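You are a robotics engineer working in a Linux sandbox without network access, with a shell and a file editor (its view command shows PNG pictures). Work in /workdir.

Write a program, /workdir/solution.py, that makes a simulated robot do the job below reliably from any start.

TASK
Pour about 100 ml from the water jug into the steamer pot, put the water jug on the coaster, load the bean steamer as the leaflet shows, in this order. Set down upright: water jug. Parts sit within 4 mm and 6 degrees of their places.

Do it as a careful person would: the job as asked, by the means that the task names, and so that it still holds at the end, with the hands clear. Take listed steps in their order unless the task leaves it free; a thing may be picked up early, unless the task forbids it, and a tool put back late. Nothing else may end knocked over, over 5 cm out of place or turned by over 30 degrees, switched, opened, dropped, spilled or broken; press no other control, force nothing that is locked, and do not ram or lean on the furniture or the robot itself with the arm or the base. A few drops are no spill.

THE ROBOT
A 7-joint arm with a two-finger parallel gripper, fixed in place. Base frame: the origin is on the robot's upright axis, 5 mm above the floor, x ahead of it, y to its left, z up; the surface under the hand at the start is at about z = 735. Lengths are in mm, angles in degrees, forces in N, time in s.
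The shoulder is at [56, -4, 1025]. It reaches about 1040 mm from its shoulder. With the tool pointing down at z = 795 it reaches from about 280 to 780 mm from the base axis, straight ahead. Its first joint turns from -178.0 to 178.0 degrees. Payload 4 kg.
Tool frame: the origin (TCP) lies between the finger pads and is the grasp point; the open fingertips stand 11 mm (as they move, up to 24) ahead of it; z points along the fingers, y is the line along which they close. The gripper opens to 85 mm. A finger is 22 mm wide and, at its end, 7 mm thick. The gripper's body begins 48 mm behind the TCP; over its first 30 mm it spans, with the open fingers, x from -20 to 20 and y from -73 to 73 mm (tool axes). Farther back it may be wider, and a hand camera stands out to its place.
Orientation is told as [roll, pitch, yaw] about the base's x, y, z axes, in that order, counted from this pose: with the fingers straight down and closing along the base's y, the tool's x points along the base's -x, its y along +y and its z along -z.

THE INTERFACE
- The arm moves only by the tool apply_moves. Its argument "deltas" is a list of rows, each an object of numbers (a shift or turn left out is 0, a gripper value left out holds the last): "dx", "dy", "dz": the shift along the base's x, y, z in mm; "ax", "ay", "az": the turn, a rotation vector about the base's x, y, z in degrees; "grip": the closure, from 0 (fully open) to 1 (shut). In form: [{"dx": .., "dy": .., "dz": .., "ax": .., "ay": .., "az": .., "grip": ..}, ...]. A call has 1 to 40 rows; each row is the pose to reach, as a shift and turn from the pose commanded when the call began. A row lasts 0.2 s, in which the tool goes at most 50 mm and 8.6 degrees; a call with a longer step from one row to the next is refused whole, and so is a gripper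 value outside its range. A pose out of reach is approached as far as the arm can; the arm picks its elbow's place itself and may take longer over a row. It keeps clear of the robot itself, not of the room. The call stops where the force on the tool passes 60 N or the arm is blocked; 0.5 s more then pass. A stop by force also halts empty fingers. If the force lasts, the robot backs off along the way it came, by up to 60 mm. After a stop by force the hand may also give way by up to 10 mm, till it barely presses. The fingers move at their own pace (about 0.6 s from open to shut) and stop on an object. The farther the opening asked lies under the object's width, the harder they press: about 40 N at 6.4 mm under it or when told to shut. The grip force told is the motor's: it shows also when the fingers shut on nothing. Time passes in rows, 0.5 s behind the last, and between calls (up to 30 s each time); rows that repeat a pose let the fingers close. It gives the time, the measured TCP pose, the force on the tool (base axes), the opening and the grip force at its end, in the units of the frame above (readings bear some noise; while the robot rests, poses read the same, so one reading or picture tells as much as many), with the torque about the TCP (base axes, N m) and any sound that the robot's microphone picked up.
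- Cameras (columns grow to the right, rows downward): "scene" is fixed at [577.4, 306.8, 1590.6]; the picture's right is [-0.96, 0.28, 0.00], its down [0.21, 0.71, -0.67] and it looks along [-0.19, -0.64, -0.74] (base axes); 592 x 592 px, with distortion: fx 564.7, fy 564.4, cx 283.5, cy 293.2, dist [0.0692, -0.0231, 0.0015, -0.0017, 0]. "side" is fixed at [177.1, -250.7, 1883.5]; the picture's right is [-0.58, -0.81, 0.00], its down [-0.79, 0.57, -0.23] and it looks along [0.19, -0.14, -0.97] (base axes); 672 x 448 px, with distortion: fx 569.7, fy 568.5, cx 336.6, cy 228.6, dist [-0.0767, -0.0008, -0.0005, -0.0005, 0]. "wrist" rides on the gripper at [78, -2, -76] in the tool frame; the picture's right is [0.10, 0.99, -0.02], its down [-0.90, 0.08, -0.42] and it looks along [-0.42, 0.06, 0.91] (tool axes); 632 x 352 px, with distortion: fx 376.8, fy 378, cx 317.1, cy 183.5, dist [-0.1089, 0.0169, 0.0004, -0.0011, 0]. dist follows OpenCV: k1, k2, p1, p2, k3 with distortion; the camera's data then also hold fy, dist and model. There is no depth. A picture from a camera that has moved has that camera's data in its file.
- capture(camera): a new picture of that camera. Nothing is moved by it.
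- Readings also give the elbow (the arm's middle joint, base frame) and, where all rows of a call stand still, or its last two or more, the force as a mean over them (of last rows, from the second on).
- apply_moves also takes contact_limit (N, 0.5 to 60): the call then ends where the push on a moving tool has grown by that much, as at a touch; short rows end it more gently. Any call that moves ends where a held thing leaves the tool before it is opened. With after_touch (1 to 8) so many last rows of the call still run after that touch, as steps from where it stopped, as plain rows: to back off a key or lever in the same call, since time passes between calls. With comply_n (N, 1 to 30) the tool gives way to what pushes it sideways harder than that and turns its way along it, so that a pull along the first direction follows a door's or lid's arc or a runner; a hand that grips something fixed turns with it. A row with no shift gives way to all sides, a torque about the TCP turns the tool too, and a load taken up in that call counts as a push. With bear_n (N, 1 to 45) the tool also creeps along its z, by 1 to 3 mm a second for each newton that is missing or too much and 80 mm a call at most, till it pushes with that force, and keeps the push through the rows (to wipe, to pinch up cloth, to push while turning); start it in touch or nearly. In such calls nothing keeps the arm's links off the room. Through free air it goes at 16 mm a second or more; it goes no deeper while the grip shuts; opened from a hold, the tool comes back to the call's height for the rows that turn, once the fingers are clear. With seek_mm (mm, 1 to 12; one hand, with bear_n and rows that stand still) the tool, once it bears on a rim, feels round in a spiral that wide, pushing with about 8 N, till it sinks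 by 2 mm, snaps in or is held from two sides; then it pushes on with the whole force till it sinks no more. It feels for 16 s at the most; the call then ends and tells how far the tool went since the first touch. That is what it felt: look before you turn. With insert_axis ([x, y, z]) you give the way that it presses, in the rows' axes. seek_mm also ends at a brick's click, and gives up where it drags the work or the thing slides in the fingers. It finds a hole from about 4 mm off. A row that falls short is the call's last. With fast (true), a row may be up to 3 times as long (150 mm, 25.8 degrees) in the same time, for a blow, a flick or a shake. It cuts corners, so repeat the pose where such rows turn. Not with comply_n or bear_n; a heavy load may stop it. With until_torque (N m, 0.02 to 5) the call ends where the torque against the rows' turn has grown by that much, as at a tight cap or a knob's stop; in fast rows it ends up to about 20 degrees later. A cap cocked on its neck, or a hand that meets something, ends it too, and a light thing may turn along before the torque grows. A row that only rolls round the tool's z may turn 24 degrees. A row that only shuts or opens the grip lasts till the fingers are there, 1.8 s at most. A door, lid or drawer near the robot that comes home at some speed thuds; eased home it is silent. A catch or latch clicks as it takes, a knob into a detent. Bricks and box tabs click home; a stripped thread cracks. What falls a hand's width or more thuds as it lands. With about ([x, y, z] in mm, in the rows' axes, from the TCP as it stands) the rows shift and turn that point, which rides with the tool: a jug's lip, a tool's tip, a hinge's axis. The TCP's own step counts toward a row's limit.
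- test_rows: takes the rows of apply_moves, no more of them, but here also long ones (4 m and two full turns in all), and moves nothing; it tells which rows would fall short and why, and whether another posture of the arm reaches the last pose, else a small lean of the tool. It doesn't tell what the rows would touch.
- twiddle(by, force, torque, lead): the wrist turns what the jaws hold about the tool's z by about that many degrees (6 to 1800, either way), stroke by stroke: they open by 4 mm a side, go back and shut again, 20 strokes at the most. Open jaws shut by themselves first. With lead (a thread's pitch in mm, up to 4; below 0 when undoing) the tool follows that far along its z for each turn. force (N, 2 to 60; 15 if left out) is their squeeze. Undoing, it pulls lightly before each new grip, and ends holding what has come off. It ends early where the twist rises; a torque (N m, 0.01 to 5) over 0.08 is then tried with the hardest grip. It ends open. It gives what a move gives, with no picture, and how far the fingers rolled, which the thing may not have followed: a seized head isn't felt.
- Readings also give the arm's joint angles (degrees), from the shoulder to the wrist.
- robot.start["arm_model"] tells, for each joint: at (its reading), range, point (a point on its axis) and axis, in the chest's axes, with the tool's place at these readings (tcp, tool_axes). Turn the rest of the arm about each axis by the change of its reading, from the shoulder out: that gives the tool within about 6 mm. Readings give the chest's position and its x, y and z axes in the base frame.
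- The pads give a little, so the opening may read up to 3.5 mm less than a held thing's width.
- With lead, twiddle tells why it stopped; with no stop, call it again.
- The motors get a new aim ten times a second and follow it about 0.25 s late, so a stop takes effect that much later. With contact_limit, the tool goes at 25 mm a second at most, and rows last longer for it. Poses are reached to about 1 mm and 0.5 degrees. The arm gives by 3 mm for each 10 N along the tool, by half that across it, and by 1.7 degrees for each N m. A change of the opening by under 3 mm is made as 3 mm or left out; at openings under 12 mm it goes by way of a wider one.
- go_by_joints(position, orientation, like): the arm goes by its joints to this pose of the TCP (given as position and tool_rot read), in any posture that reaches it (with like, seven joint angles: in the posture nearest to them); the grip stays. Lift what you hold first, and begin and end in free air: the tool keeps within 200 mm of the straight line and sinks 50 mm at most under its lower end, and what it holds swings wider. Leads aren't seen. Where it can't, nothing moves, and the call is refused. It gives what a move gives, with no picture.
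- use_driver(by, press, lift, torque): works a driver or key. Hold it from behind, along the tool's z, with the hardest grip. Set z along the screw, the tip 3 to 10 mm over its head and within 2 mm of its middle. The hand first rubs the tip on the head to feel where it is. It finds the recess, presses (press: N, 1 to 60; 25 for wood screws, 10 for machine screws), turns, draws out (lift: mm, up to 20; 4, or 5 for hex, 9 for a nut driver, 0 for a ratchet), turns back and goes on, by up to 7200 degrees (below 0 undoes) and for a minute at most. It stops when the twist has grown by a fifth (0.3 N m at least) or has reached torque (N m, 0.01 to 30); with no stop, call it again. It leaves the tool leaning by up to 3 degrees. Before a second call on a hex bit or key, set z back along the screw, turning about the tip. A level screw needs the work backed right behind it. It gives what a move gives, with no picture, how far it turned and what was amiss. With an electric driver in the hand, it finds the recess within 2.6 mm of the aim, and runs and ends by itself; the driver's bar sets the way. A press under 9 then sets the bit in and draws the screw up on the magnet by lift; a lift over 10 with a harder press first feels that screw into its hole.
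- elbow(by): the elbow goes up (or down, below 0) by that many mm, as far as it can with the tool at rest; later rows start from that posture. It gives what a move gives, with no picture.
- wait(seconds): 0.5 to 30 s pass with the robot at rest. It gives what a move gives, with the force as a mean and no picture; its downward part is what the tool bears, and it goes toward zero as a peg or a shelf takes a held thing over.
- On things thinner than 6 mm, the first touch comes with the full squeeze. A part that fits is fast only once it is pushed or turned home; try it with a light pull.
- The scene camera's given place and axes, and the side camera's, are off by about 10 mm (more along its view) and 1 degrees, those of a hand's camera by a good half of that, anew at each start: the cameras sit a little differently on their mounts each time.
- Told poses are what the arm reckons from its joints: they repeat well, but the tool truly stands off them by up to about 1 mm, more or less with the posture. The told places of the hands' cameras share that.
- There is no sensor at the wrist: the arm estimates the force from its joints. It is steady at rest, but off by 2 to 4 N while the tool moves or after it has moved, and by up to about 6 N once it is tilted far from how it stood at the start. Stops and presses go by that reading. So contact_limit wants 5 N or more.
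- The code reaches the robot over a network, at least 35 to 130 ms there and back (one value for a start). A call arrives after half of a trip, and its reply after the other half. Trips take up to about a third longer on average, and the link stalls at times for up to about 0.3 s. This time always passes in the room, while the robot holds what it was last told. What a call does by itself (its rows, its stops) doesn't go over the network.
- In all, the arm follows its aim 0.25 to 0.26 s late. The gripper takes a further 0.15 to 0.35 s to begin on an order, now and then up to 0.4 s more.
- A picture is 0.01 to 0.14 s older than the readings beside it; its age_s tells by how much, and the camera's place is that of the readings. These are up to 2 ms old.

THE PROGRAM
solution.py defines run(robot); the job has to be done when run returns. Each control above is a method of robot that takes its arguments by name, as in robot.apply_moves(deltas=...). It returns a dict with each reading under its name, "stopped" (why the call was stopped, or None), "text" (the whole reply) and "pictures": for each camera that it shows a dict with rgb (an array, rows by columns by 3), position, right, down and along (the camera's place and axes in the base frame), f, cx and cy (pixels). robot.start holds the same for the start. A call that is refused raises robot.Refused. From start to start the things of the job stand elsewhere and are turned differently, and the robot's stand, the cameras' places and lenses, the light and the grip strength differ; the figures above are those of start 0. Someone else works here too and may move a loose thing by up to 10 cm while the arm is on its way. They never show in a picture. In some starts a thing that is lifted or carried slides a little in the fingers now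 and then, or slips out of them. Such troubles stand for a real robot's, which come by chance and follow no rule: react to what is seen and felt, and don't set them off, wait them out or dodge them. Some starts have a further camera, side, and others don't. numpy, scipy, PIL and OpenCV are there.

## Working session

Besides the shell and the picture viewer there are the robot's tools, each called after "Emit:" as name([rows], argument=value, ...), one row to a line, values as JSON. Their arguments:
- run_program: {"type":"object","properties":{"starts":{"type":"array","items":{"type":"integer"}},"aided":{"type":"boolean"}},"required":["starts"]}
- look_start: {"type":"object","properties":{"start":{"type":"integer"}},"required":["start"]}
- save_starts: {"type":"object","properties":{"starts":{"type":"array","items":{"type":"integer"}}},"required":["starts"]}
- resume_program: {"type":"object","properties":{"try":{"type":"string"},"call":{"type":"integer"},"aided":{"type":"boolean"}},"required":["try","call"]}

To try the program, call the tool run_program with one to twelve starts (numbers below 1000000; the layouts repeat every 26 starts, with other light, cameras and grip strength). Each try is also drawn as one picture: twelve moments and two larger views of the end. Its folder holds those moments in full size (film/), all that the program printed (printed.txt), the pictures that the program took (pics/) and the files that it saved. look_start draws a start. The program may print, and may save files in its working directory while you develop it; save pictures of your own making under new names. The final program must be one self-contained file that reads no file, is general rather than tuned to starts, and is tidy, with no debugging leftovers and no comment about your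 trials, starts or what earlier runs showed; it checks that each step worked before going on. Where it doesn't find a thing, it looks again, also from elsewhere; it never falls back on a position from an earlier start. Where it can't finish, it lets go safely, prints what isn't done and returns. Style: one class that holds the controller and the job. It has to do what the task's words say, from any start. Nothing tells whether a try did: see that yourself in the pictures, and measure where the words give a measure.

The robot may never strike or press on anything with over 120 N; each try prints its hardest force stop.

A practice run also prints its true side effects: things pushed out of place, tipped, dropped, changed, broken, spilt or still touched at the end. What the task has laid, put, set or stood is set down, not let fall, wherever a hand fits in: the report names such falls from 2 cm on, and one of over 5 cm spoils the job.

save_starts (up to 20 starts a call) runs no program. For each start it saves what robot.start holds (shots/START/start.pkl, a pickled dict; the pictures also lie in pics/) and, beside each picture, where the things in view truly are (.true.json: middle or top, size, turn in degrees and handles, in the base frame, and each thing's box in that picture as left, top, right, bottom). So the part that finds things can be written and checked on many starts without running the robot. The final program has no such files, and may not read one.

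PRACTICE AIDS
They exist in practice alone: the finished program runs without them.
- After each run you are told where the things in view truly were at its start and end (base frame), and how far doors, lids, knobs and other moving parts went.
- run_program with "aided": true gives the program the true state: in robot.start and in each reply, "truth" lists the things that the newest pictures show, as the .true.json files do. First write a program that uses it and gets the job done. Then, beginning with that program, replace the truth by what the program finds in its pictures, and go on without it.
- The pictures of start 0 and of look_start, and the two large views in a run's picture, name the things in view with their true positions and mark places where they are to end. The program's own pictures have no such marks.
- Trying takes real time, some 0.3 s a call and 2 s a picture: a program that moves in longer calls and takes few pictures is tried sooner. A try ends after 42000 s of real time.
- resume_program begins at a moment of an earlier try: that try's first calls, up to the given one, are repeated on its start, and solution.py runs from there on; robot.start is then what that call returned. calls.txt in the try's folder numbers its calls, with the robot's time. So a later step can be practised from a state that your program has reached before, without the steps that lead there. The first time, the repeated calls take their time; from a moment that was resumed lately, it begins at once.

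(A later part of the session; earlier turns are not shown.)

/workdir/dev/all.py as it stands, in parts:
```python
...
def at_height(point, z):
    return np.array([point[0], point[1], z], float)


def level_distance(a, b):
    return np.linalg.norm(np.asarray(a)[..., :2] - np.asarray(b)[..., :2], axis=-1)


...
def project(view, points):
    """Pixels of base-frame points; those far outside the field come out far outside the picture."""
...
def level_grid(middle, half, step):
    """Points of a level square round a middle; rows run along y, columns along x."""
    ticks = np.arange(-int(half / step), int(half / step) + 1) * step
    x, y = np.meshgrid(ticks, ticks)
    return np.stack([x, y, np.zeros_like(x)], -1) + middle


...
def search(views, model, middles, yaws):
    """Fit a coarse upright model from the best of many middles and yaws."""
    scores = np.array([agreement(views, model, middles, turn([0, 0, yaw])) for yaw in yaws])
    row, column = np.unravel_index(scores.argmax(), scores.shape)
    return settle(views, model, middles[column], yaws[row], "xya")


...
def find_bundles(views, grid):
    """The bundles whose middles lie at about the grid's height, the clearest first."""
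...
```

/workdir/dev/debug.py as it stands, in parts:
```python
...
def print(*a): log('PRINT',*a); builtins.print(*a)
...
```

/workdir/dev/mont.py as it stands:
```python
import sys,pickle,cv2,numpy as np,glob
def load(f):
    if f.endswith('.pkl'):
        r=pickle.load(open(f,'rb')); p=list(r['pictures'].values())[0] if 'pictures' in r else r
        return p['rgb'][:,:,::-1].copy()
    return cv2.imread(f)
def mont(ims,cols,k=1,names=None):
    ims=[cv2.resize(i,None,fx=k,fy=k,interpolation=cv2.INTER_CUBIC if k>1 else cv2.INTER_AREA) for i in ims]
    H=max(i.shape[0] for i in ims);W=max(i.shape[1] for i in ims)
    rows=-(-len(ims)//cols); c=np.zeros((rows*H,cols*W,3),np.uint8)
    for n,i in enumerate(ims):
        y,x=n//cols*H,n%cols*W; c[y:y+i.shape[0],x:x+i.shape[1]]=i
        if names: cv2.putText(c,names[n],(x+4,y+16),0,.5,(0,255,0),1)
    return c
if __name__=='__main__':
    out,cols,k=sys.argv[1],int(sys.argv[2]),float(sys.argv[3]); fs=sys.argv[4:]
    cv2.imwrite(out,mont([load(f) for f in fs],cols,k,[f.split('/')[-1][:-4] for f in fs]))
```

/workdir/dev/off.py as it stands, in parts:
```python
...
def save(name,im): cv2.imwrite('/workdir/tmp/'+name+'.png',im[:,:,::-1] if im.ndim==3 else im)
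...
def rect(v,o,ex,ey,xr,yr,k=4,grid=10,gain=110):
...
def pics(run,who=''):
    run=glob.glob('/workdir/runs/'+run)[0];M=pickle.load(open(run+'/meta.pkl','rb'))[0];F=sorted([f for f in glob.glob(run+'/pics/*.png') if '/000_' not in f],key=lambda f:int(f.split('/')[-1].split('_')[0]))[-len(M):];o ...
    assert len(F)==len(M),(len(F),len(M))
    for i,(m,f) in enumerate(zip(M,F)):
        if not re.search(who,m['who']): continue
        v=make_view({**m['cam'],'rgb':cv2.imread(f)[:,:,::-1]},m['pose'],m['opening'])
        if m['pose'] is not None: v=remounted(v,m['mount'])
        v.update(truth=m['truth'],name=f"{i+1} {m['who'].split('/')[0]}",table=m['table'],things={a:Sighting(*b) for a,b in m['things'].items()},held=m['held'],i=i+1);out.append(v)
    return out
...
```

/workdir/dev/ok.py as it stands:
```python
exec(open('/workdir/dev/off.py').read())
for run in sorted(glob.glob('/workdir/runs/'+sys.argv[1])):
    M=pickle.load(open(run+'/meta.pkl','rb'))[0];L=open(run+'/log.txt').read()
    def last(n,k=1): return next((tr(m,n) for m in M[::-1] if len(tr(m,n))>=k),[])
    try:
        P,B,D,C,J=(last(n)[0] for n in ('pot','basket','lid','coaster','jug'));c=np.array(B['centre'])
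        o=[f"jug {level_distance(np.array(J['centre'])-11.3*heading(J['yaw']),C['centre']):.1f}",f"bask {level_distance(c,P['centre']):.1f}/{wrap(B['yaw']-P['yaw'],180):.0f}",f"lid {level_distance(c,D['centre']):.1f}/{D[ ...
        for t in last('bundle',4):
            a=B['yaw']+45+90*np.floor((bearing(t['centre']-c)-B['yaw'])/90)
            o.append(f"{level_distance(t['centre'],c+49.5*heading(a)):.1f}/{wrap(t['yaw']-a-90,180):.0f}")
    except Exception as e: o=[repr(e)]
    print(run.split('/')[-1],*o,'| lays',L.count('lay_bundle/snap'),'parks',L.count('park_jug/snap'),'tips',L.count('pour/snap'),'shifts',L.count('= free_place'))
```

Emit:
run_program(starts=[130,131,132,133,134,135,136,137,138,139,140,141], aided=true)

```text
start 130: the program ran to its end; ended at 293 s after 176 calls; force stops 0; side effects: none; picture: runs/028_start130/film.png
truly, at the start (base frame, mm): water jug middle [230.0, -774.0, 782.0], turned -112.0 degrees; steamer pot middle [445.0, -456.0, 770.0], turned -123.0 degrees; coaster middle [119.0, -694.0, 738.0], turned -101.0 degrees; steamer basket middle [591.0, -297.0, 765.0], turned -108.0 degrees; steamer lid middle [695.0, -135.0, 763.0], turned -127.0 degrees; steamer divider middle [281.0, -637.0, 763.0], turned 150.0 degrees; steamer divider middle [263.0, -662.0, 763.0], turned 150.0 degrees; green bean bundle middle [91.0, -528.0, 746.0], turned -101.0 degrees; green bean bundle middle [293.0, -552.0, 754.0], turned -58.0 degrees; green bean bundle middle [144.0, -757.0, 746.0], turned -173.0 degrees; green bean bundle middle [163.0, -481.0, 746.0], turned 151.0 degrees
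truly, at the end (base frame, mm): water jug middle [230.0, -774.0, 782.0], turned -112.0 degrees; steamer pot middle [445.0, -456.0, 770.0], turned -123.0 degrees; coaster middle [120.0, -701.0, 738.0], turned -101.0 degrees; steamer basket middle [591.0, -297.0, 765.0], turned -108.0 degrees; steamer lid middle [695.0, -135.0, 763.0], turned -127.0 degrees; steamer divider middle [281.0, -637.0, 763.0], turned 150.0 degrees; steamer divider middle [263.0, -662.0, 763.0], turned 150.0 degrees; green bean bundle middle [91.0, -528.0, 746.0], turned -101.0 degrees; green bean bundle middle [293.0, -552.0, 754.0], turned -58.0 degrees; green bean bundle middle [526.0, -122.0, 746.0], turned -104.0 degrees; green bean bundle middle [163.0, -481.0, 746.0], turned 151.0 degrees; small cutting board middle [291.0, -619.0, 746.0], turned -120.0 degrees
Trying to pour the water: there is no room to grip the jug.
Trying to pour the water: there is no room to grip the jug.
Trying to pour the water: there is no room to grip the jug.
Trying to pour the water: there is no room to grip the jug.
Not done: pour the water; put the jug on the coaster; set the basket on the pot; put in the blue divider; put in the yellow divider; lay in the first bundle; lay in the second bundle; lay in the third bundle; lay in the fourth bundle; put on the lid.

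start 131: the program ran to its end; ended at 805 s after 450 calls; force stops 0; side effects: none; picture: runs/028_start131/film.png
truly, at the start (base frame, mm): water jug middle [671.0, -376.0, 778.0], turned -77.0 degrees; steamer pot middle [625.0, 33.0, 766.0], turned -81.0 degrees; coaster middle [532.0, -361.0, 734.0], turned -105.0 degrees; steamer basket middle [626.0, 219.0, 761.0], turned -108.0 degrees; steamer lid middle [539.0, 430.0, 759.0], turned -110.0 degrees; steamer divider middle [610.0, -184.0, 759.0], turned -174.0 degrees; steamer divider middle [599.0, -226.0, 759.0], turned 173.0 degrees; green bean bundle middle [444.0, -156.0, 742.0], turned -91.0 degrees; green bean bundle middle [545.0, -118.0, 750.0], turned 98.0 degrees; green bean bundle middle [710.0, -119.0, 750.0], turned -48.0 degrees; green bean bundle middle [755.0, -349.0, 742.0], turned 126.0 degrees
truly, at the end (base frame, mm): water jug middle [522.0, -366.0, 784.0], turned -163.0 degrees; steamer pot middle [628.0, 34.0, 766.0], turned -81.0 degrees; coaster middle [533.0, -361.0, 734.0], turned -105.0 degrees; steamer basket middle [629.0, 33.0, 821.0], turned -81.0 degrees; steamer lid middle [539.0, 430.0, 759.0], turned -110.0 degrees; steamer divider middle [630.0, 34.0, 815.0], turned 99.0 degrees; steamer divider middle [629.0, 34.0, 815.0], turned -171.0 degrees; green bean bundle middle [671.0, 5.0, 806.0], turned 55.0 degrees; green bean bundle middle [590.0, 62.0, 806.0], turned -126.0 degrees; green bean bundle middle [658.0, 74.0, 806.0], turned -36.0 degrees; green bean bundle middle [600.0, -6.0, 806.0], turned 145.0 degrees; small cutting board middle [607.0, -165.0, 742.0], turned -97.0 degrees; leaflet middle [883.0, 66.0, 863.0], turned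 -83.0 degrees
Trying to put on the lid: the handles aren't in sight.
Trying to put on the lid: the handles aren't in sight.
Trying to put on the lid: the handles aren't in sight.
Trying to put on the lid: the handles aren't in sight.
Not done: put on the lid.

start 132: the program ran to its end; ended at 706 s after 396 calls; force stops 0; side effects: none; picture: runs/028_start132/film.png
truly, at the start (base frame, mm): water jug middle [250.0, -777.0, 797.0], turned -151.0 degrees; steamer pot middle [493.0, -457.0, 784.0], turned -136.0 degrees; coaster middle [169.0, -687.0, 752.0], turned -126.0 degrees; steamer basket middle [614.0, -302.0, 779.0], turned -114.0 degrees; steamer lid middle [759.0, -144.0, 777.0], turned -133.0 degrees; steamer divider middle [310.0, -610.0, 777.0], turned 148.0 degrees; steamer divider middle [276.0, -634.0, 777.0], turned 132.0 degrees; green bean bundle middle [381.0, -865.0, 760.0], turned -160.0 degrees; green bean bundle middle [311.0, -243.0, 760.0], turned -175.0 degrees; green bean bundle middle [57.0, -672.0, 760.0], turned 172.0 degrees; green bean bundle middle [187.0, -457.0, 760.0], turned 108.0 degrees
truly, at the end (base frame, mm): water jug middle [157.0, -690.0, 803.0], turned -176.0 degrees; steamer pot middle [493.0, -457.0, 784.0], turned -136.0 degrees; coaster middle [169.0, -687.0, 752.0], turned -126.0 degrees; steamer basket middle [494.0, -458.0, 839.0], turned -136.0 degrees; steamer lid middle [759.0, -144.0, 777.0], turned -133.0 degrees; steamer divider middle [494.0, -458.0, 833.0], turned 44.0 degrees; steamer divider middle [493.0, -458.0, 833.0], turned 134.0 degrees; green bean bundle middle [543.0, -460.0, 824.0], turned 89.0 degrees; green bean bundle middle [445.0, -456.0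, 824.0], turned 89.0 degrees; green bean bundle middle [496.0, -410.0, 824.0], turned -1.0 degrees; green bean bundle middle [493.0, -508.0, 824.0], turned 178.0 degrees; small cutting board middle [321.0, -592.0, 760.0], turned -138.0 degrees; leaflet middle [675.0, -648.0, 882.0], turned -131.0 degrees
Trying to put on the lid: the handles aren't in sight.
Trying to put on the lid: the handles aren't in sight.
Trying to put on the lid: the handles aren't in sight.
Trying to put on the lid: the handles aren't in sight.
Not done: put on the lid.

start 133: the program ran to its end; ended at 767 s after 430 calls; force stops 0; side effects: none; picture: runs/028_start133/film.png
truly, at the start (base frame, mm): water jug middle [601.0, -478.0, 792.0], turned -134.0 degrees; steamer pot middle [586.0, -84.0, 779.0], turned -106.0 degrees; coaster middle [428.0, -425.0, 747.0], turned -116.0 degrees; steamer basket middle [591.0, 134.0, 774.0], turned -92.0 degrees; steamer lid middle [596.0, 319.0, 773.0], turned -94.0 degrees; steamer divider middle [531.0, -289.0, 772.0], turned 164.0 degrees; steamer divider middle [520.0, -329.0, 772.0], turned 151.0 degrees; green bean bundle middle [488.0, -383.0, 756.0], turned -26.0 degrees; green bean bundle middle [516.0, -594.0, 756.0], turned -18.0 degrees; green bean bundle middle [431.0, -75.0, 756.0], turned -67.0 degrees; green bean bundle middle [684.0, -355.0, 756.0], turned -74.0 degrees
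truly, at the end (base frame, mm): water jug middle [420.0, -425.0, 798.0], turned 175.0 degrees; steamer pot middle [587.0, -84.0, 779.0], turned -106.0 degrees; coaster middle [428.0, -425.0, 747.0], turned -116.0 degrees; steamer basket middle [588.0, -83.0, 834.0], turned -106.0 degrees; steamer lid middle [589.0, -83.0, 886.0], turned -133.0 degrees; steamer divider middle [588.0, -83.0, 828.0], turned -106.0 degrees; steamer divider middle [588.0, -83.0, 828.0], turned 164.0 degrees; green bean bundle middle [613.0, -126.0, 820.0], turned 29.0 degrees; green bean bundle middle [564.0, -40.0, 820.0], turned -151.0 degrees; green bean bundle middle [545.0, -106.0, 820.0], turned -61.0 degrees; green bean bundle middle [631.0, -59.0, 820.0], turned -60.0 degrees; small cutting board middle [536.0, -270.0, 755.0], turned -106.0 degrees; leaflet middle [854.0, -105.0, 877.0], turned -95.0 degrees
The water is poured, the jug is on the coaster and the steamer is loaded.

start 134: the program ran to its end; ended at 695 s after 394 calls; force stops 0; side effects: none; picture: runs/028_start134/film.png
truly, at the start (base frame, mm): water jug middle [666.0, -467.0, 785.0], turned -110.0 degrees; steamer pot middle [658.0, -69.0, 773.0], turned -110.0 degrees; coaster middle [525.0, -433.0, 741.0], turned -93.0 degrees; steamer basket middle [636.0, 153.0, 768.0], turned -82.0 degrees; steamer lid middle [659.0, 362.0, 766.0], turned -94.0 degrees; steamer divider middle [620.0, -298.0, 766.0], turned 170.0 degrees; steamer divider middle [613.0, -339.0, 766.0], turned 170.0 degrees; green bean bundle middle [420.0, -465.0, 749.0], turned -64.0 degrees; green bean bundle middle [483.0, -550.0, 749.0], turned 11.0 degrees; green bean bundle middle [435.0, -191.0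, 749.0], turned 148.0 degrees; green bean bundle middle [390.0, -263.0, 749.0], turned -38.0 degrees; small cutting board middle [624.0, -278.0, 749.0], turned -100.0 degrees
truly, at the end (base frame, mm): water jug middle [516.0, -441.0, 791.0], turned -138.0 degrees; steamer pot middle [658.0, -69.0, 773.0], turned -110.0 degrees; coaster middle [525.0, -433.0, 741.0], turned -93.0 degrees; steamer basket middle [660.0, -69.0, 828.0], turned -109.0 degrees; steamer lid middle [661.0, -69.0, 879.0], turned -132.0 degrees; steamer divider middle [659.0, -70.0, 822.0], turned -109.0 degrees; steamer divider middle [659.0, -69.0, 822.0], turned 161.0 degrees; green bean bundle middle [704.0, -48.0, 813.0], turned -64.0 degrees; green bean bundle middle [637.0, -23.0, 813.0], turned 26.0 degrees; green bean bundle middle [681.0, -114.0, 813.0], turned -155.0 degrees; green bean bundle middle [615.0, -90.0, 813.0], turned -64.0 degrees; leaflet middle [914.0, -38.0, 871.0], turned -90.0 degrees; small cutting board middle [624.0, -278.0, 749.0], turned -100.0 degrees
The water is poured, the jug is on the coaster and the steamer is loaded.

start 135: the program ran to its end; ended at 816 s after 458 calls; force stops 0; side effects: none; picture: runs/028_start135/film.png
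truly, at the start (base frame, mm): water jug middle [207.0, -800.0, 780.0], turned -165.0 degrees; steamer pot middle [427.0, -464.0, 768.0], turned -114.0 degrees; coaster middle [106.0, -687.0, 736.0], turned -141.0 degrees; steamer basket middle [545.0, -301.0, 763.0], turned -126.0 degrees; steamer lid middle [700.0, -169.0, 761.0], turned -121.0 degrees; steamer divider middle [262.0, -607.0, 761.0], turned -41.0 degrees; steamer divider middle [227.0, -630.0, 761.0], turned 123.0 degrees; green bean bundle middle [47.0, -609.0, 744.0], turned 79.0 degrees; green bean bundle middle [-13.0, -713.0, 744.0], turned -106.0 degrees; green bean bundle middle [343.0, -798.0, 744.0], turned 146.0 degrees; green bean bundle middle [152.0, -648.0, 744.0], turned 143.0 degrees
truly, at the end (base frame, mm): water jug middle [95.0, -686.0, 786.0], turned 179.0 degrees; steamer pot middle [427.0, -465.0, 768.0], turned -114.0 degrees; coaster middle [106.0, -687.0, 736.0], turned -141.0 degrees; steamer basket middle [427.0, -466.0, 823.0], turned -114.0 degrees; steamer lid middle [426.0, -468.0, 874.0], turned -158.0 degrees; steamer divider middle [426.0, -467.0, 817.0], turned -114.0 degrees; steamer divider middle [426.0, -467.0, 817.0], turned 156.0 degrees; green bean bundle middle [443.0, -514.0, 808.0], turned -159.0 degrees; green bean bundle middle [472.0, -448.0, 808.0], turned -69.0 degrees; green bean bundle middle [408.0, -421.0, 808.0], turned -160.0 degrees; green bean bundle middle [380.0, -483.0, 808.0], turned 111.0 degrees; small cutting board middle [279.0, -596.0, 744.0], turned -147.0 degrees; leaflet middle [643.0, -644.0, 865.0], turned -131.0 degrees
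Trying to set the basket on the pot: the fingers didn't close on the basket.
The water is poured, the jug is on the coaster and the steamer is loaded.

start 136: the program ran to its end; ended at 846 s after 469 calls; force stops 0; side effects: none; picture: runs/028_start136/film.png
truly, at the start (base frame, mm): water jug middle [614.0, -503.0, 789.0], turned -152.0 degrees; steamer pot middle [564.0, -84.0, 776.0], turned -117.0 degrees; coaster middle [429.0, -461.0, 744.0], turned -87.0 degrees; steamer basket middle [616.0, 121.0, 771.0], turned -94.0 degrees; steamer lid middle [634.0, 339.0, 770.0], turned -90.0 degrees; steamer divider middle [567.0, -314.0, 769.0], turned 172.0 degrees; steamer divider middle [561.0, -355.0, 769.0], turned 172.0 degrees; green bean bundle middle [379.0, -419.0, 756.0], turned -19.0 degrees; green bean bundle middle [351.0, -293.0, 753.0], turned -108.0 degrees; green bean bundle middle [661.0, -272.0, 761.0], turned -25.0 degrees; green bean bundle middle [718.0, -355.0, 753.0], turned -160.0 degrees; small cutting board middle [570.0, -294.0, 752.0], turned -98.0 degrees
truly, at the end (base frame, mm): water jug middle [418.0, -463.0, 795.0], turned -177.0 degrees; steamer pot middle [564.0, -84.0, 776.0], turned -117.0 degrees; coaster middle [429.0, -461.0, 744.0], turned -87.0 degrees; steamer basket middle [566.0, -84.0, 831.0], turned -116.0 degrees; steamer lid middle [566.0, -84.0, 883.0], turned -130.0 degrees; steamer divider middle [565.0, -85.0, 826.0], turned -116.0 degrees; steamer divider middle [566.0, -85.0, 826.0], turned 154.0 degrees; green bean bundle middle [613.0, -68.0, 817.0], turned -71.0 degrees; green bean bundle middle [550.0, -38.0, 817.0], turned 18.0 degrees; green bean bundle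 middle [580.0, -131.0, 817.0], turned 18.0 degrees; green bean bundle middle [517.0, -100.0, 817.0], turned 108.0 degrees; leaflet middle [834.0, -71.0, 874.0], turned -95.0 degrees; small cutting board middle [569.0, -296.0, 752.0], turned -98.0 degrees
The water is poured, the jug is on the coaster and the steamer is loaded.

start 137: the program ran to its end; ended at 749 s after 409 calls; force stops 0; side effects: none; picture: runs/028_start137/film.png
truly, at the start (base frame, mm): water jug middle [611.0, -493.0, 787.0], turned -124.0 degrees; steamer pot middle [581.0, -99.0, 775.0], turned -88.0 degrees; coaster middle [467.0, -473.0, 743.0], turned -125.0 degrees; steamer basket middle [607.0, 111.0, 770.0], turned -113.0 degrees; steamer lid middle [677.0, 318.0, 768.0], turned -124.0 degrees; steamer divider middle [534.0, -325.0, 768.0], turned 169.0 degrees; steamer divider middle [535.0, -368.0, 768.0], turned 170.0 degrees; green bean bundle middle [380.0, -228.0, 751.0], turned 23.0 degrees; green bean bundle middle [527.0, -563.0, 751.0], turned -95.0 degrees; green bean bundle middle [611.0, -283.0, 759.0], turned 24.0 degrees; green bean bundle middle [702.0, -271.0, 751.0], turned -37.0 degrees; small cutting board middle [551.0, -308.0, 751.0], turned -115.0 degrees
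truly, at the end (base frame, mm): water jug middle [458.0, -476.0, 793.0], turned -173.0 degrees; steamer pot middle [581.0, -99.0, 775.0], turned -88.0 degrees; coaster middle [467.0, -473.0, 743.0], turned -125.0 degrees; steamer basket middle [582.0, -100.0, 830.0], turned -87.0 degrees; steamer lid middle [584.0, -100.0, 881.0], turned -162.0 degrees; steamer divider middle [582.0, -100.0, 824.0], turned 93.0 degrees; steamer divider middle [582.0, -100.0, 824.0], turned -178.0 degrees; green bean bundle middle [545.0, -67.0, 815.0], turned 47.0 degrees; green bean bundle middle [548.0, -137.0, 815.0], turned -43.0 degrees; green bean bundle middle [616.0, -65.0, 815.0], turned -41.0 degrees; green bean bundle middle [619.0, -136.0, 815.0], turned 47.0 degrees; small cutting board middle [551.0, -310.0, 751.0], turned -116.0 degrees; leaflet middle [894.0, -85.0, 872.0], turned -96.0 degrees
The water is poured, the jug is on the coaster and the steamer is loaded.

start 138: the program ran to its end; ended at 747 s after 413 calls; force stops 0; side effects: none; picture: runs/028_start138/film.png
truly, at the start (base frame, mm): water jug middle [648.0, -298.0, 779.0], turned -102.0 degrees; steamer pot middle [674.0, 104.0, 767.0], turned -80.0 degrees; coaster middle [522.0, -262.0, 735.0], turned -83.0 degrees; steamer basket middle [654.0, 284.0, 762.0], turned -92.0 degrees; steamer lid middle [699.0, 519.0, 760.0], turned -69.0 degrees; steamer divider middle [613.0, -106.0, 760.0], turned -10.0 degrees; steamer divider middle [597.0, -159.0, 760.0], turned 171.0 degrees; green bean bundle middle [766.0, -48.0, 743.0], turned 149.0 degrees; green bean bundle middle [838.0, -277.0, 743.0], turned 64.0 degrees; green bean bundle middle [658.0, -40.0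, 751.0], turned 137.0 degrees; green bean bundle middle [463.0, 24.0, 743.0], turned -65.0 degrees
truly, at the end (base frame, mm): water jug middle [512.0, -266.0, 785.0], turned -165.0 degrees; steamer pot middle [674.0, 104.0, 767.0], turned -80.0 degrees; coaster middle [522.0, -262.0, 735.0], turned -83.0 degrees; steamer basket middle [675.0, 105.0, 822.0], turned -80.0 degrees; steamer lid middle [699.0, 519.0, 760.0], turned -69.0 degrees; steamer divider middle [676.0, 106.0, 816.0], turned -80.0 degrees; steamer divider middle [676.0, 106.0, 816.0], turned -170.0 degrees; green bean bundle middle [717.0, 75.0, 807.0], turned 56.0 degrees; green bean bundle middle [702.0, 146.0, 807.0], turned 146.0 degrees; green bean bundle middle [634.0, 132.0, 807.0], turned -124.0 degrees; green bean bundle middle [647.0, 65.0, 807.0], turned -35.0 degrees; small cutting board middle [606.0, -100.0, 743.0], turned -98.0 degrees; leaflet middle [925.0, 63.0, 864.0], turned -95.0 degrees
Trying to put on the lid: the handles aren't in sight.
Trying to put on the lid: the handles aren't in sight.
Trying to put on the lid: the handles aren't in sight.
Trying to put on the lid: the handles aren't in sight.
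Not done: put on the lid.

start 139: the program ran to its end; ended at 377 s after 265 calls; force stops 0; side effects: none; picture: runs/028_start139/film.png
truly, at the start (base frame, mm): water jug middle [629.0, -515.0, 789.0], turned -98.0 degrees; steamer pot middle [592.0, -118.0, 776.0], turned -92.0 degrees; coaster middle [494.0, -465.0, 744.0], turned -108.0 degrees; steamer basket middle [635.0, 76.0, 771.0], turned -109.0 degrees; steamer lid middle [625.0, 316.0, 770.0], turned -121.0 degrees; steamer divider middle [550.0, -316.0, 769.0], turned 166.0 degrees; steamer divider middle [540.0, -357.0, 769.0], turned 166.0 degrees; green bean bundle middle [561.0, -510.0, 753.0], turned -131.0 degrees; green bean bundle middle [378.0, -272.0, 753.0], turned -44.0 degrees; green bean bundle middle [390.0, -443.0, 753.0], turned -167.0 degrees; green bean bundle middle [737.0, -402.0, 753.0], turned 126.0 degrees
truly, at the end (base frame, mm): water jug middle [629.0, -515.0, 789.0], turned -98.0 degrees; steamer pot middle [592.0, -118.0, 776.0], turned -92.0 degrees; coaster middle [494.0, -465.0, 744.0], turned -108.0 degrees; steamer basket middle [635.0, 76.0, 771.0], turned -109.0 degrees; steamer lid middle [625.0, 316.0, 770.0], turned -121.0 degrees; steamer divider middle [550.0, -316.0, 769.0], turned 166.0 degrees; steamer divider middle [540.0, -357.0, 769.0], turned 166.0 degrees; green bean bundle middle [561.0, -510.0, 753.0], turned -131.0 degrees; green bean bundle middle [378.0, -272.0, 753.0], turned -44.0 degrees; green bean bundle middle [390.0, -443.0, 753.0], turned -167.0 degrees; green bean bundle middle [737.0, -402.0, 753.0], turned 126.0 degrees
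Trying to find the things: the fourth bundle isn't in sight.
Trying to find the things: the fourth bundle isn't in sight.
Trying to find the things: the fourth bundle isn't in sight.
Trying to find the things: the fourth bundle isn't in sight.
Not done: find the things; pour the water; put the jug on the coaster; set the basket on the pot; put in the blue divider; put in the yellow divider; lay in the first bundle; lay in the second bundle; lay in the third bundle; lay in the fourth bundle; put on the lid.

start 140: the program ran to its end; ended at 731 s after 409 calls; force stops 0; side effects: none; picture: runs/028_start140/film.png
truly, at the start (base frame, mm): water jug middle [728.0, -204.0, 787.0], turned -98.0 degrees; steamer pot middle [602.0, 160.0, 775.0], turned -99.0 degrees; coaster middle [623.0, -227.0, 743.0], turned -65.0 degrees; steamer basket middle [616.0, 362.0, 770.0], turned -83.0 degrees; steamer lid middle [558.0, 589.0, 768.0], turned -102.0 degrees; steamer divider middle [664.0, -50.0, 768.0], turned 177.0 degrees; steamer divider middle [667.0, -103.0, 768.0], turned -169.0 degrees; green bean bundle middle [539.0, -217.0, 751.0], turned -68.0 degrees; green bean bundle middle [629.0, 1.0, 759.0], turned -110.0 degrees; green bean bundle middle [553.0, 18.0, 759.0], turned -174.0 degrees; green bean bundle middle [859.0, -93.0, 751.0], turned 11.0 degrees; small cutting board middle [654.0, -30.0, 751.0], turned -80.0 degrees
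truly, at the end (base frame, mm): water jug middle [613.0, -234.0, 793.0], turned -147.0 degrees; steamer pot middle [668.0, 159.0, 775.0], turned -99.0 degrees; coaster middle [623.0, -227.0, 743.0], turned -65.0 degrees; steamer basket middle [668.0, 159.0, 830.0], turned -100.0 degrees; steamer lid middle [668.0, 159.0, 881.0], turned -137.0 degrees; steamer divider middle [668.0, 159.0, 824.0], turned -100.0 degrees; steamer divider middle [667.0, 159.0, 824.0], turned 170.0 degrees; green bean bundle middle [695.0, 119.0, 815.0], turned -145.0 degrees; green bean bundle middle [627.0, 131.0, 815.0], turned -55.0 degrees; green bean bundle middle [640.0, 200.0, 815.0], turned -145.0 degrees; green bean bundle middle [710.0, 187.0, 815.0], turned -54.0 degrees; leaflet middle [890.0, 244.0, 872.0], turned -87.0 degrees; small cutting board middle [654.0, -30.0, 751.0], turned -80.0 degrees
The water is poured, the jug is on the coaster and the steamer is loaded.

start 141: the program ran to its end; ended at 887 s after 482 calls; force stops 0; side effects: none; picture: runs/028_start141/film.png
truly, at the start (base frame, mm): water jug middle [657.0, -286.0, 788.0], turned -90.0 degrees; steamer pot middle [678.0, 123.0, 775.0], turned -109.0 degrees; coaster middle [508.0, -289.0, 743.0], turned -86.0 degrees; steamer basket middle [662.0, 305.0, 770.0], turned -106.0 degrees; steamer lid middle [708.0, 524.0, 769.0], turned -113.0 degrees; steamer divider middle [603.0, -82.0, 768.0], turned 176.0 degrees; steamer divider middle [603.0, -135.0, 768.0], turned 172.0 degrees; green bean bundle middle [427.0, -161.0, 752.0], turned 99.0 degrees; green bean bundle middle [783.0, -318.0, 752.0], turned 97.0 degrees; green bean bundle middle [423.0, -290.0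, 752.0], turned -24.0 degrees; green bean bundle middle [637.0, -33.0, 760.0], turned -132.0 degrees
truly, at the end (base frame, mm): water jug middle [504.0, -298.0, 794.0], turned -159.0 degrees; steamer pot middle [678.0, 123.0, 775.0], turned -109.0 degrees; coaster middle [508.0, -289.0, 743.0], turned -86.0 degrees; steamer basket middle [679.0, 122.0, 830.0], turned -109.0 degrees; steamer lid middle [680.0, 122.0, 882.0], turned -143.0 degrees; steamer divider middle [679.0, 122.0, 824.0], turned -109.0 degrees; steamer divider middle [678.0, 122.0, 824.0], turned 161.0 degrees; green bean bundle middle [658.0, 167.0, 816.0], turned -154.0 degrees; green bean bundle middle [701.0, 78.0, 816.0], turned -154.0 degrees; green bean bundle middle [723.0, 143.0, 816.0], turned -64.0 degrees; green bean bundle middle [633.0, 102.0, 816.0], turned -64.0 degrees; small cutting board middle [611.0, -74.0, 751.0], turned -98.0 degrees; leaflet middle [926.0, 80.0, 873.0], turned -98.0 degrees
The water is poured, the jug is on the coaster and the steamer is loaded.
```

```bash
cd /workdir && python3 dev/ok.py '028*'; for r in 131 132 133 134 135 136 137 138 140 141; do echo $r $(grep -E "twist_of_basket( |$)|band_shift|strayed_bundles \[" runs/028_start$r/log.txt | head -9 | sed -E 's/.*q([0-9.]+)>/q\1/; s/.*(twist_of_basket|band_shift|strayed_bundles)//'); done; awk '/===== 1/,/PRINT/' runs/028_start139/log.txt | grep -E "inspect_bundle" | dev/f 150 | head -40; grep -B6 "PRINT Trying" runs/028_start135/log.txt | dev/f
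```

```text
028_start130 jug 130.2 bask 215.9/15 lid 192.5/0 beans 501.3/-38 344.3/5 137.6/49 416.5/34 | lays 0 parks 0 tips 0 shifts 1
028_start131 jug 1.7 bask 1.4/0 lid 407.1/0 beans 2.2/1 1.1/0 1.0/0 1.1/1 | lays 5 parks 0 tips 1 shifts 1
028_start132 jug 2.3 bask 1.4/0 lid 410.9/0 beans 1.2/0 1.2/0 1.9/0 0.5/-1 | lays 4 parks 0 tips 1 shifts 1
028_start133 jug 3.4 bask 1.4/0 lid 1.0/0 beans 1.0/0 0.3/0 1.0/0 0.3/1 | lays 4 parks 0 tips 1 shifts 2
028_start134 jug 0.7 bask 2.0/1 lid 1.0/0 beans 0.9/0 2.0/0 0.9/-1 0.9/0 | lays 4 parks 0 tips 1 shifts 0
028_start135 jug 0.9 bask 1.0/0 lid 2.2/0 beans 2.5/0 1.2/0 1.7/-1 1.1/0 | lays 4 parks 0 tips 1 shifts 2
028_start136 jug 1.4 bask 2.0/1 lid 0.0/0 beans 0.2/0 0.8/-1 2.1/-1 2.2/-1 | lays 5 parks 0 tips 1 shifts 2
028_start137 jug 2.7 bask 1.4/1 lid 2.0/0 beans 0.2/-1 0.9/-1 2.0/1 2.9/-1 | lays 4 parks 0 tips 1 shifts 1
028_start138 jug 1.4 bask 1.4/0 lid 414.7/0 beans 2.2/1 1.5/1 1.5/1 0.7/0 | lays 5 parks 0 tips 1 shifts 1
028_start139 jug 142.0 bask 198.7/-17 lid 240.2/0 beans 549.9/23 389.4/20 536.2/77 440.9/-80 | lays 0 parks 0 tips 0 shifts 0
028_start140 jug 1.0 bask 0.0/-1 lid 0.0/0 beans 1.5/0 0.6/0 0.6/0 1.5/1 | lays 4 parks 0 tips 1 shifts 1
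028_start141 jug 8.2 bask 1.4/0 lid 1.0/0 beans 0.9/0 0.6/0 0.9/0 2.3/0 | lays 4 parks 0 tips 1 shifts 2
131
132
133 q0.64 q0.53 0.54
134 q0.61 q0.68 0.21
135 q0.66 q0.64 0.50
136 q0.70 q0.69 -0.41
137 q0.63 q0.62 -0.32
138
140 q0.58 q0.67 -1.05
141 q0.53 q0.66 0.55 q0.54 q0.67 0.45 q0.54 q0.66 0.28
#78 travel/glide t 128.6 [461.0, -438.2, 956.9] [0.1, 26.1, 133.2] F [-0.4, 2.2, 0.6] w 85.3 0.1 
#79 travel/sweep t 130.1 [523.3, -480.5, 956.1] [0.1, 26.1, 134.0] F [-0.1, 3.1, 1.7] w 85.3 0.0 
#80 travel/glide t 131.9 [523.1, -480.4, 874.4] [0.1, 26.0, 134.5] F [0.4, 2.6, 1.3] w 85.3 0.0 
#81 PIC21 find_things/locate/inspect_bundle/look/picture_from/snap
 = inspect_bundle settle <[ 560.9 -510.1 755.3] 49.1 q0.62> moved [ 2. -1.5 0. ] -0.9
 = inspect_bundle settle <[ 560.9 -510.1 755.3] 49.1 q0.62> moved [ 3.5 -3. 0. ] 9.1
 = inspect_bundle first bundle (<[ 560.9 -510.1 755.3] 49.1 q0.62>, view) err [-0.1 -0.1 2.3] 0.1 tilt 60
#82 travel/glide t 134.0 [523.0, -480.5, 956.8] [0.1, 26.1, 134.5] F [-0.8, 2.7, 0.5] w 85.3 0.0 
#83 travel/sweep t 136.4 [336.8, -276.4, 956.4] [0.2, 26.2, 179.9] F [0.0, 2.1, 1.7] w 85.3 0.1 
#84 travel/raise_elbow t 138.4 [337.0, -276.3, 956.5] [-0.1, 26.2, 179.8] F [-0.2, 0.2, 0.6] w 85.3 0.1 
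#85 travel/glide t 140.2 [336.1, -276.8, 874.0] [0.0, 26.2, 179.9] F [-0.6, 3.1, 0.5] w 85.3 0.0 
#86 PIC22 find_things/locate/inspect_bundle/look/picture_from/snap
 = inspect_bundle settle <[ 378.4 -272.4 755.3] 136.2 q0.62> moved [-1. -1.3 0. ] -3.8
 = inspect_bundle settle <[ 378.4 -272.4 755.3] 136.5 q0.62> moved [-1. -1.3 0. ] 0.5
 = inspect_bundle second bundle (<[ 378.4 -272.4 755.3] 136.2 q0.62>, view) err [ 0.4 -0.4 2.3] 0.2 tilt 0
#97 travel/sweep t 156.0 [695.7, -386.6, 955.8] [0.0, 25.9, 149.5] F [-0.8, 3.7, 0.7] w 85.3 0.1 
#98 travel/raise_elbow t 156.9 [695.7, -386.3, 956.2] [0.1, 25.9, 149.5] F [-0.8, 3.6, 0.7] w 85.3 0.0 
#99 travel/glide t 158.7 [695.7, -385.7, 875.2] [-0.2, 26.3, 148.9] F [0.2, 0.3, 2.0] w 85.3 0.1 
#100 PIC26 find_things/locate/inspect_bundle/look/picture_from/snap
 = inspect_bundle settle <[ 737.4 -401.7 755.3] 125.6 q0.64> moved [-1. -1.6 0. ] -4.4
 = inspect_bundle settle <[ 737.4 -401.7 755.3] 125.7 q0.64> moved [2. 1.4 0. ] -2.3
 = inspect_bundle third bundle (<[ 737.4 -401.7 755.3] 125.7 q0.64>, view) err [0.4 0.3 2.3] -0.3 tilt 0
#163 PIC38 stack_basket/grip_basket/take/snap
 = take fit_basket <[ 544.1 -301.2 732.4] 144.3 q0.97> 
#164 take/glide t 288.8 [531.0, -221.6, 832.7] [-0.1, 0.0, -170.5] F [0.5, 1.1, 0.8] w 22.4 0.1 
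#165 feel/glide t 292.1 [531.5, -222.3, 787.8] [-0.1, 0.0, -170.5] F [1.7, 1.5, 0.2] w 22.4 0.0 
#166 take/set_opening t 293.3 [531.5, -222.3, 787.8] [-0.1, 0.0, -171.0] F [1.4, 2.1, -0.8] w 0.0 24.9 
#167 take/set_opening t 294.6 [531.5, -222.3, 787.8] [-0.1, 0.0, -171.0] F [1.5, 2.1, -0.7] w 22.0 0.1 
PRINT Trying to set the basket on the pot: the fingers didn't close on the basket.
```

```bash
cd /workdir && cat > dev/track.py <<'E'
exec(open('/workdir/dev/off.py').read())
M=pickle.load(open(glob.glob('/workdir/runs/'+sys.argv[1])[0]+'/meta.pkl','rb'))[0];seen=[]
for i,m in enumerate(M):
    for t in m['truth']:
        if re.search(sys.argv[2],t['name']):
            s=(t['name'],t['centre'],t['yaw'],t['tilt'])
            if s not in seen: seen.append(s);print(i+1,'/'.join(m['who'].split('/')[:3]),t['name'].split()[-1],*map(int,t['centre']),int(t['yaw']),t['tilt'])
E
python3 dev/track.py 028_start141 'jug|coaster' | tail -8; python3 dev/track.py 028_start135 'basket' | head -4
cat > tmp/t.py <<'E'
exec(open('/workdir/dev/off.py').read())
V=pics('028*139');P=np.array([390,-443,753.]);ims=[]
for v in V:
    p=project(v,P)
    if 0<p[0]<632 and 0<p[1]<352 and len(ims)<12:
        f=[s for s in find_bundles([v],level_grid(at_height(P,v['table']+14),100,2.0)) if level_distance(s.middle,P)<15]
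        print(v['name'],v['who'].split('/')[-3],p,[round(float(s.quality),2) for s in f]);ims.append(rect(v,P,X,Y,(-60,60),(-60,60),2,0))
save('a',np.vstack([np.hstack(ims[:6]),np.hstack(ims[6:12])]))
E
python3 tmp/t.py;  awk '/===== 1/,/PRINT/' runs/028_start139/log.txt | grep -E "= inspect_bundle [a-z]* bundle" | dev/f 150
```

```text
34 pour/bring_jug_over_pot/glance jug 584 397 943 -105 1
35 pour/bring_jug_over_pot/snap jug 673 94 890 -100 1
36 pour/snap jug 672 94 889 -99 1
37 pour/glance/snap jug 582 398 942 -106 1
38 park_jug/stand_jug/glance jug 631 -27 941 -150 1
39 park_jug/stand_jug/snap jug 497 -289 825 -169 1
40 park_jug/locate/inspect_round jug 498 -292 794 -170 0
69 load_bundle/locate/inspect_bundle jug 504 -298 794 -159 0
1 calibrate_camera/survey/picture_from basket 545 -301 763 -126 0
39 stack_basket/locate/inspect_round basket 589 -348 763 -125 0
43 stack_basket/snap basket 426 -464 852 -115 1
44 stack_basket/snap basket 427 -463 841 -114 0
 = inspect_bundle first bundle (<[ 560.9 -510.1 755.3] 49.1 q0.62>, view) err [-0.1 -0.1 2.3] 0.1 tilt 60
 = inspect_bundle second bundle (<[ 378.4 -272.4 755.3] 136.2 q0.62>, view) err [ 0.4 -0.4 2.3] 0.2 tilt 0
 = inspect_bundle third bundle (<[ 737.4 -401.7 755.3] 125.7 q0.64>, view) err [0.4 0.3 2.3] -0.3 tilt 0Traceback (most recent call last):
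  File "/workdir/tmp/t.py", line 7, in <module>
    print(v['name'],v['who'].split('/')[-3],p,[round(float(s.quality),2) for s in f]);ims.append(rect(v,P,X,Y,(-60,60),(-60,60),2,0))
                    ~^^^^^^^
KeyError: 'who'
```

```bash
cd /workdir && sed -i "s/v.update(truth=m\['truth'\],/v.update(truth=m['truth'],who=m['who'],/" dev/off.py && python3 tmp/t.py; awk '/===== 3/,/===== 11/' runs/028_start141/log.txt | grep -E "=====|= choose|= take [a-z ]* None|PIC69|free_place" | dev/f 130;  awk '/===== 11/,0' runs/028_start141/log.txt | grep -E "= lower|= inspect_round lid|lid_in_hand \(|INHAND|inspect_basket basket" | dev/f 150; python3 dev/track.py 028_start141 'bundle|basket|pot' | grep cover_load
```

```text
3 calibrate_camera survey [516.01 198.78] [0.15]
4 calibrate_camera survey [354.59 166.43] [0.15]
5 calibrate_camera survey [201.3  198.29] [0.13]
16 find_things look [571.2  246.58] [0.16]
17 find_things look [535.95 314.21] []
18 find_things look [529.81 247.79] []
20 find_things look [413.28 287.95] [0.14]
22 find_things look [574.9  141.15] [0.21]
23 find_things look [381.03 246.42] [0.14]
24 find_things look [428.65 345.31] []
25 find_things look [612.99 251.8 ] [0.13]
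27 find_things look [378.15 247.84] [0.14]
===== 3 put the jug on the coaster call 155
===== 4 set the basket on the pot call 172
 = choose first bundle (180, 0, 0) 
 = choose second bundle (180, 10, 8) 
 = choose third bundle (180, 0, 0) 
 = choose fourth bundle (180, 10, 0) 
 = choose basket (-45, -90, 0) 
 = take basket None <[661.8 304.6 739.9] 163.6 q0.98>err [-0.2 -0.4 -0.1] -0.4 tilt 0
===== 5 put in the blue divider call 203
 = choose blue divider (180, 0) 
 = take blue divider None <[602.3 -82.7 787.9] 175.6 q0.78>err [-0.7 -0.7 -0.1] -0.4 tilt 0
===== 6 put in the yellow divider call 231
 = choose yellow divider (180, 0) 
 = take yellow divider None <[ 602.4 -136.3 787.9] 172.4 q0.51>err [-0.6 -0.3 -0.1] 0.4 tilt 0
===== 7 lay in the first bundle call 262
 = choose first bundle (180, 0, -11.92) 
 = take first bundle None <[636. -33.4 759.7] 48.6 q0.57>err [-1. -0.4 -0.3] 0.6 tilt 0
===== 8 lay in the second bundle call 291
 = choose second bundle None 
 = choose second bundle (180, 10, 8) 
 = take second bundle None <[ 783.1 -318.5 751.6] 96.7 q0.66>err [ 0.1 -0.5 -0.4] -0.3 tilt 0
 = free_place second bundle ([538.4 290.8 751.2], 151.80) 
 = choose second bundle (180, 0, -11.92) 
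 = take second bundle None <[538.6 291. 751.1] 153.0 q0.59>err [-0.4 -0. -0.9] -0.0 tilt 0
===== 9 lay in the third bundle call 338
 = choose third bundle (180, 0, 11.92) 
 = take third bundle None <[ 427.2 -161.2 751.1] 98.3 q0.58>err [ 0.2 -0.2 -0.9] -0.7 tilt 0
===== 10 lay in the fourth bundle call 366
 = choose fourth bundle None 
 = choose fourth bundle (180, 10, 0) 
 = take fourth bundle None <[ 422.5 -290.1 752.2] 155.8 q0.52>err [-0.5 -0.1 0.2] -0.2 tilt 0
 = free_place fourth bundle ([538.4 290.8 751.2], 225.77) 
#392 PIC69 load_bundle/locate/inspect_bundle/look/picture_from/snap
 = choose fourth bundle (0, 0, 11.92) 
 = take fourth bundle None <[539.1 289.4 750.7] 46.1 q0.56>err [ 0.1 -0.6 -1.3] 0.1 tilt 0
===== 11 put on the lid call 416
 = inspect_basket basket (<[678.8 122.3 799.9] 161.8 q0.58>, view) err [-0.2 0.3 -0.1] 0.8 tilt 0
 = inspect_basket basket (<[678.8 122.1 799.9] 162.0 q0.58>, view) err [-0.2 0.1 -0.1] 1.0 tilt 0
 = inspect_basket basket (<[678.8 122.2 799.9] 161.8 q0.57>, view) err [-0.2 0.2 -0.1] 0.8 tilt 0
 = inspect_round lid (<[628.4 494.6 739.9] 0.0 q0.74>, view) err [-0.6 -0.4 -0.1] 23.0 tilt 0
 = inspect_round lid (<[629. 495.1 739.9] 0.0 q0.76>, view) err [-0. 0.1 -0.1] 23.0 tilt 0
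 = INHAND lid [0.1 0.5 0.4] tilt 0
 = lower 1.09 
 = inspect_round lid (<[679.1 121.6 851.9] 0.0 q0.74>, view) err [-0.9 -0.4 -1.1] -37.0 tilt 0
```

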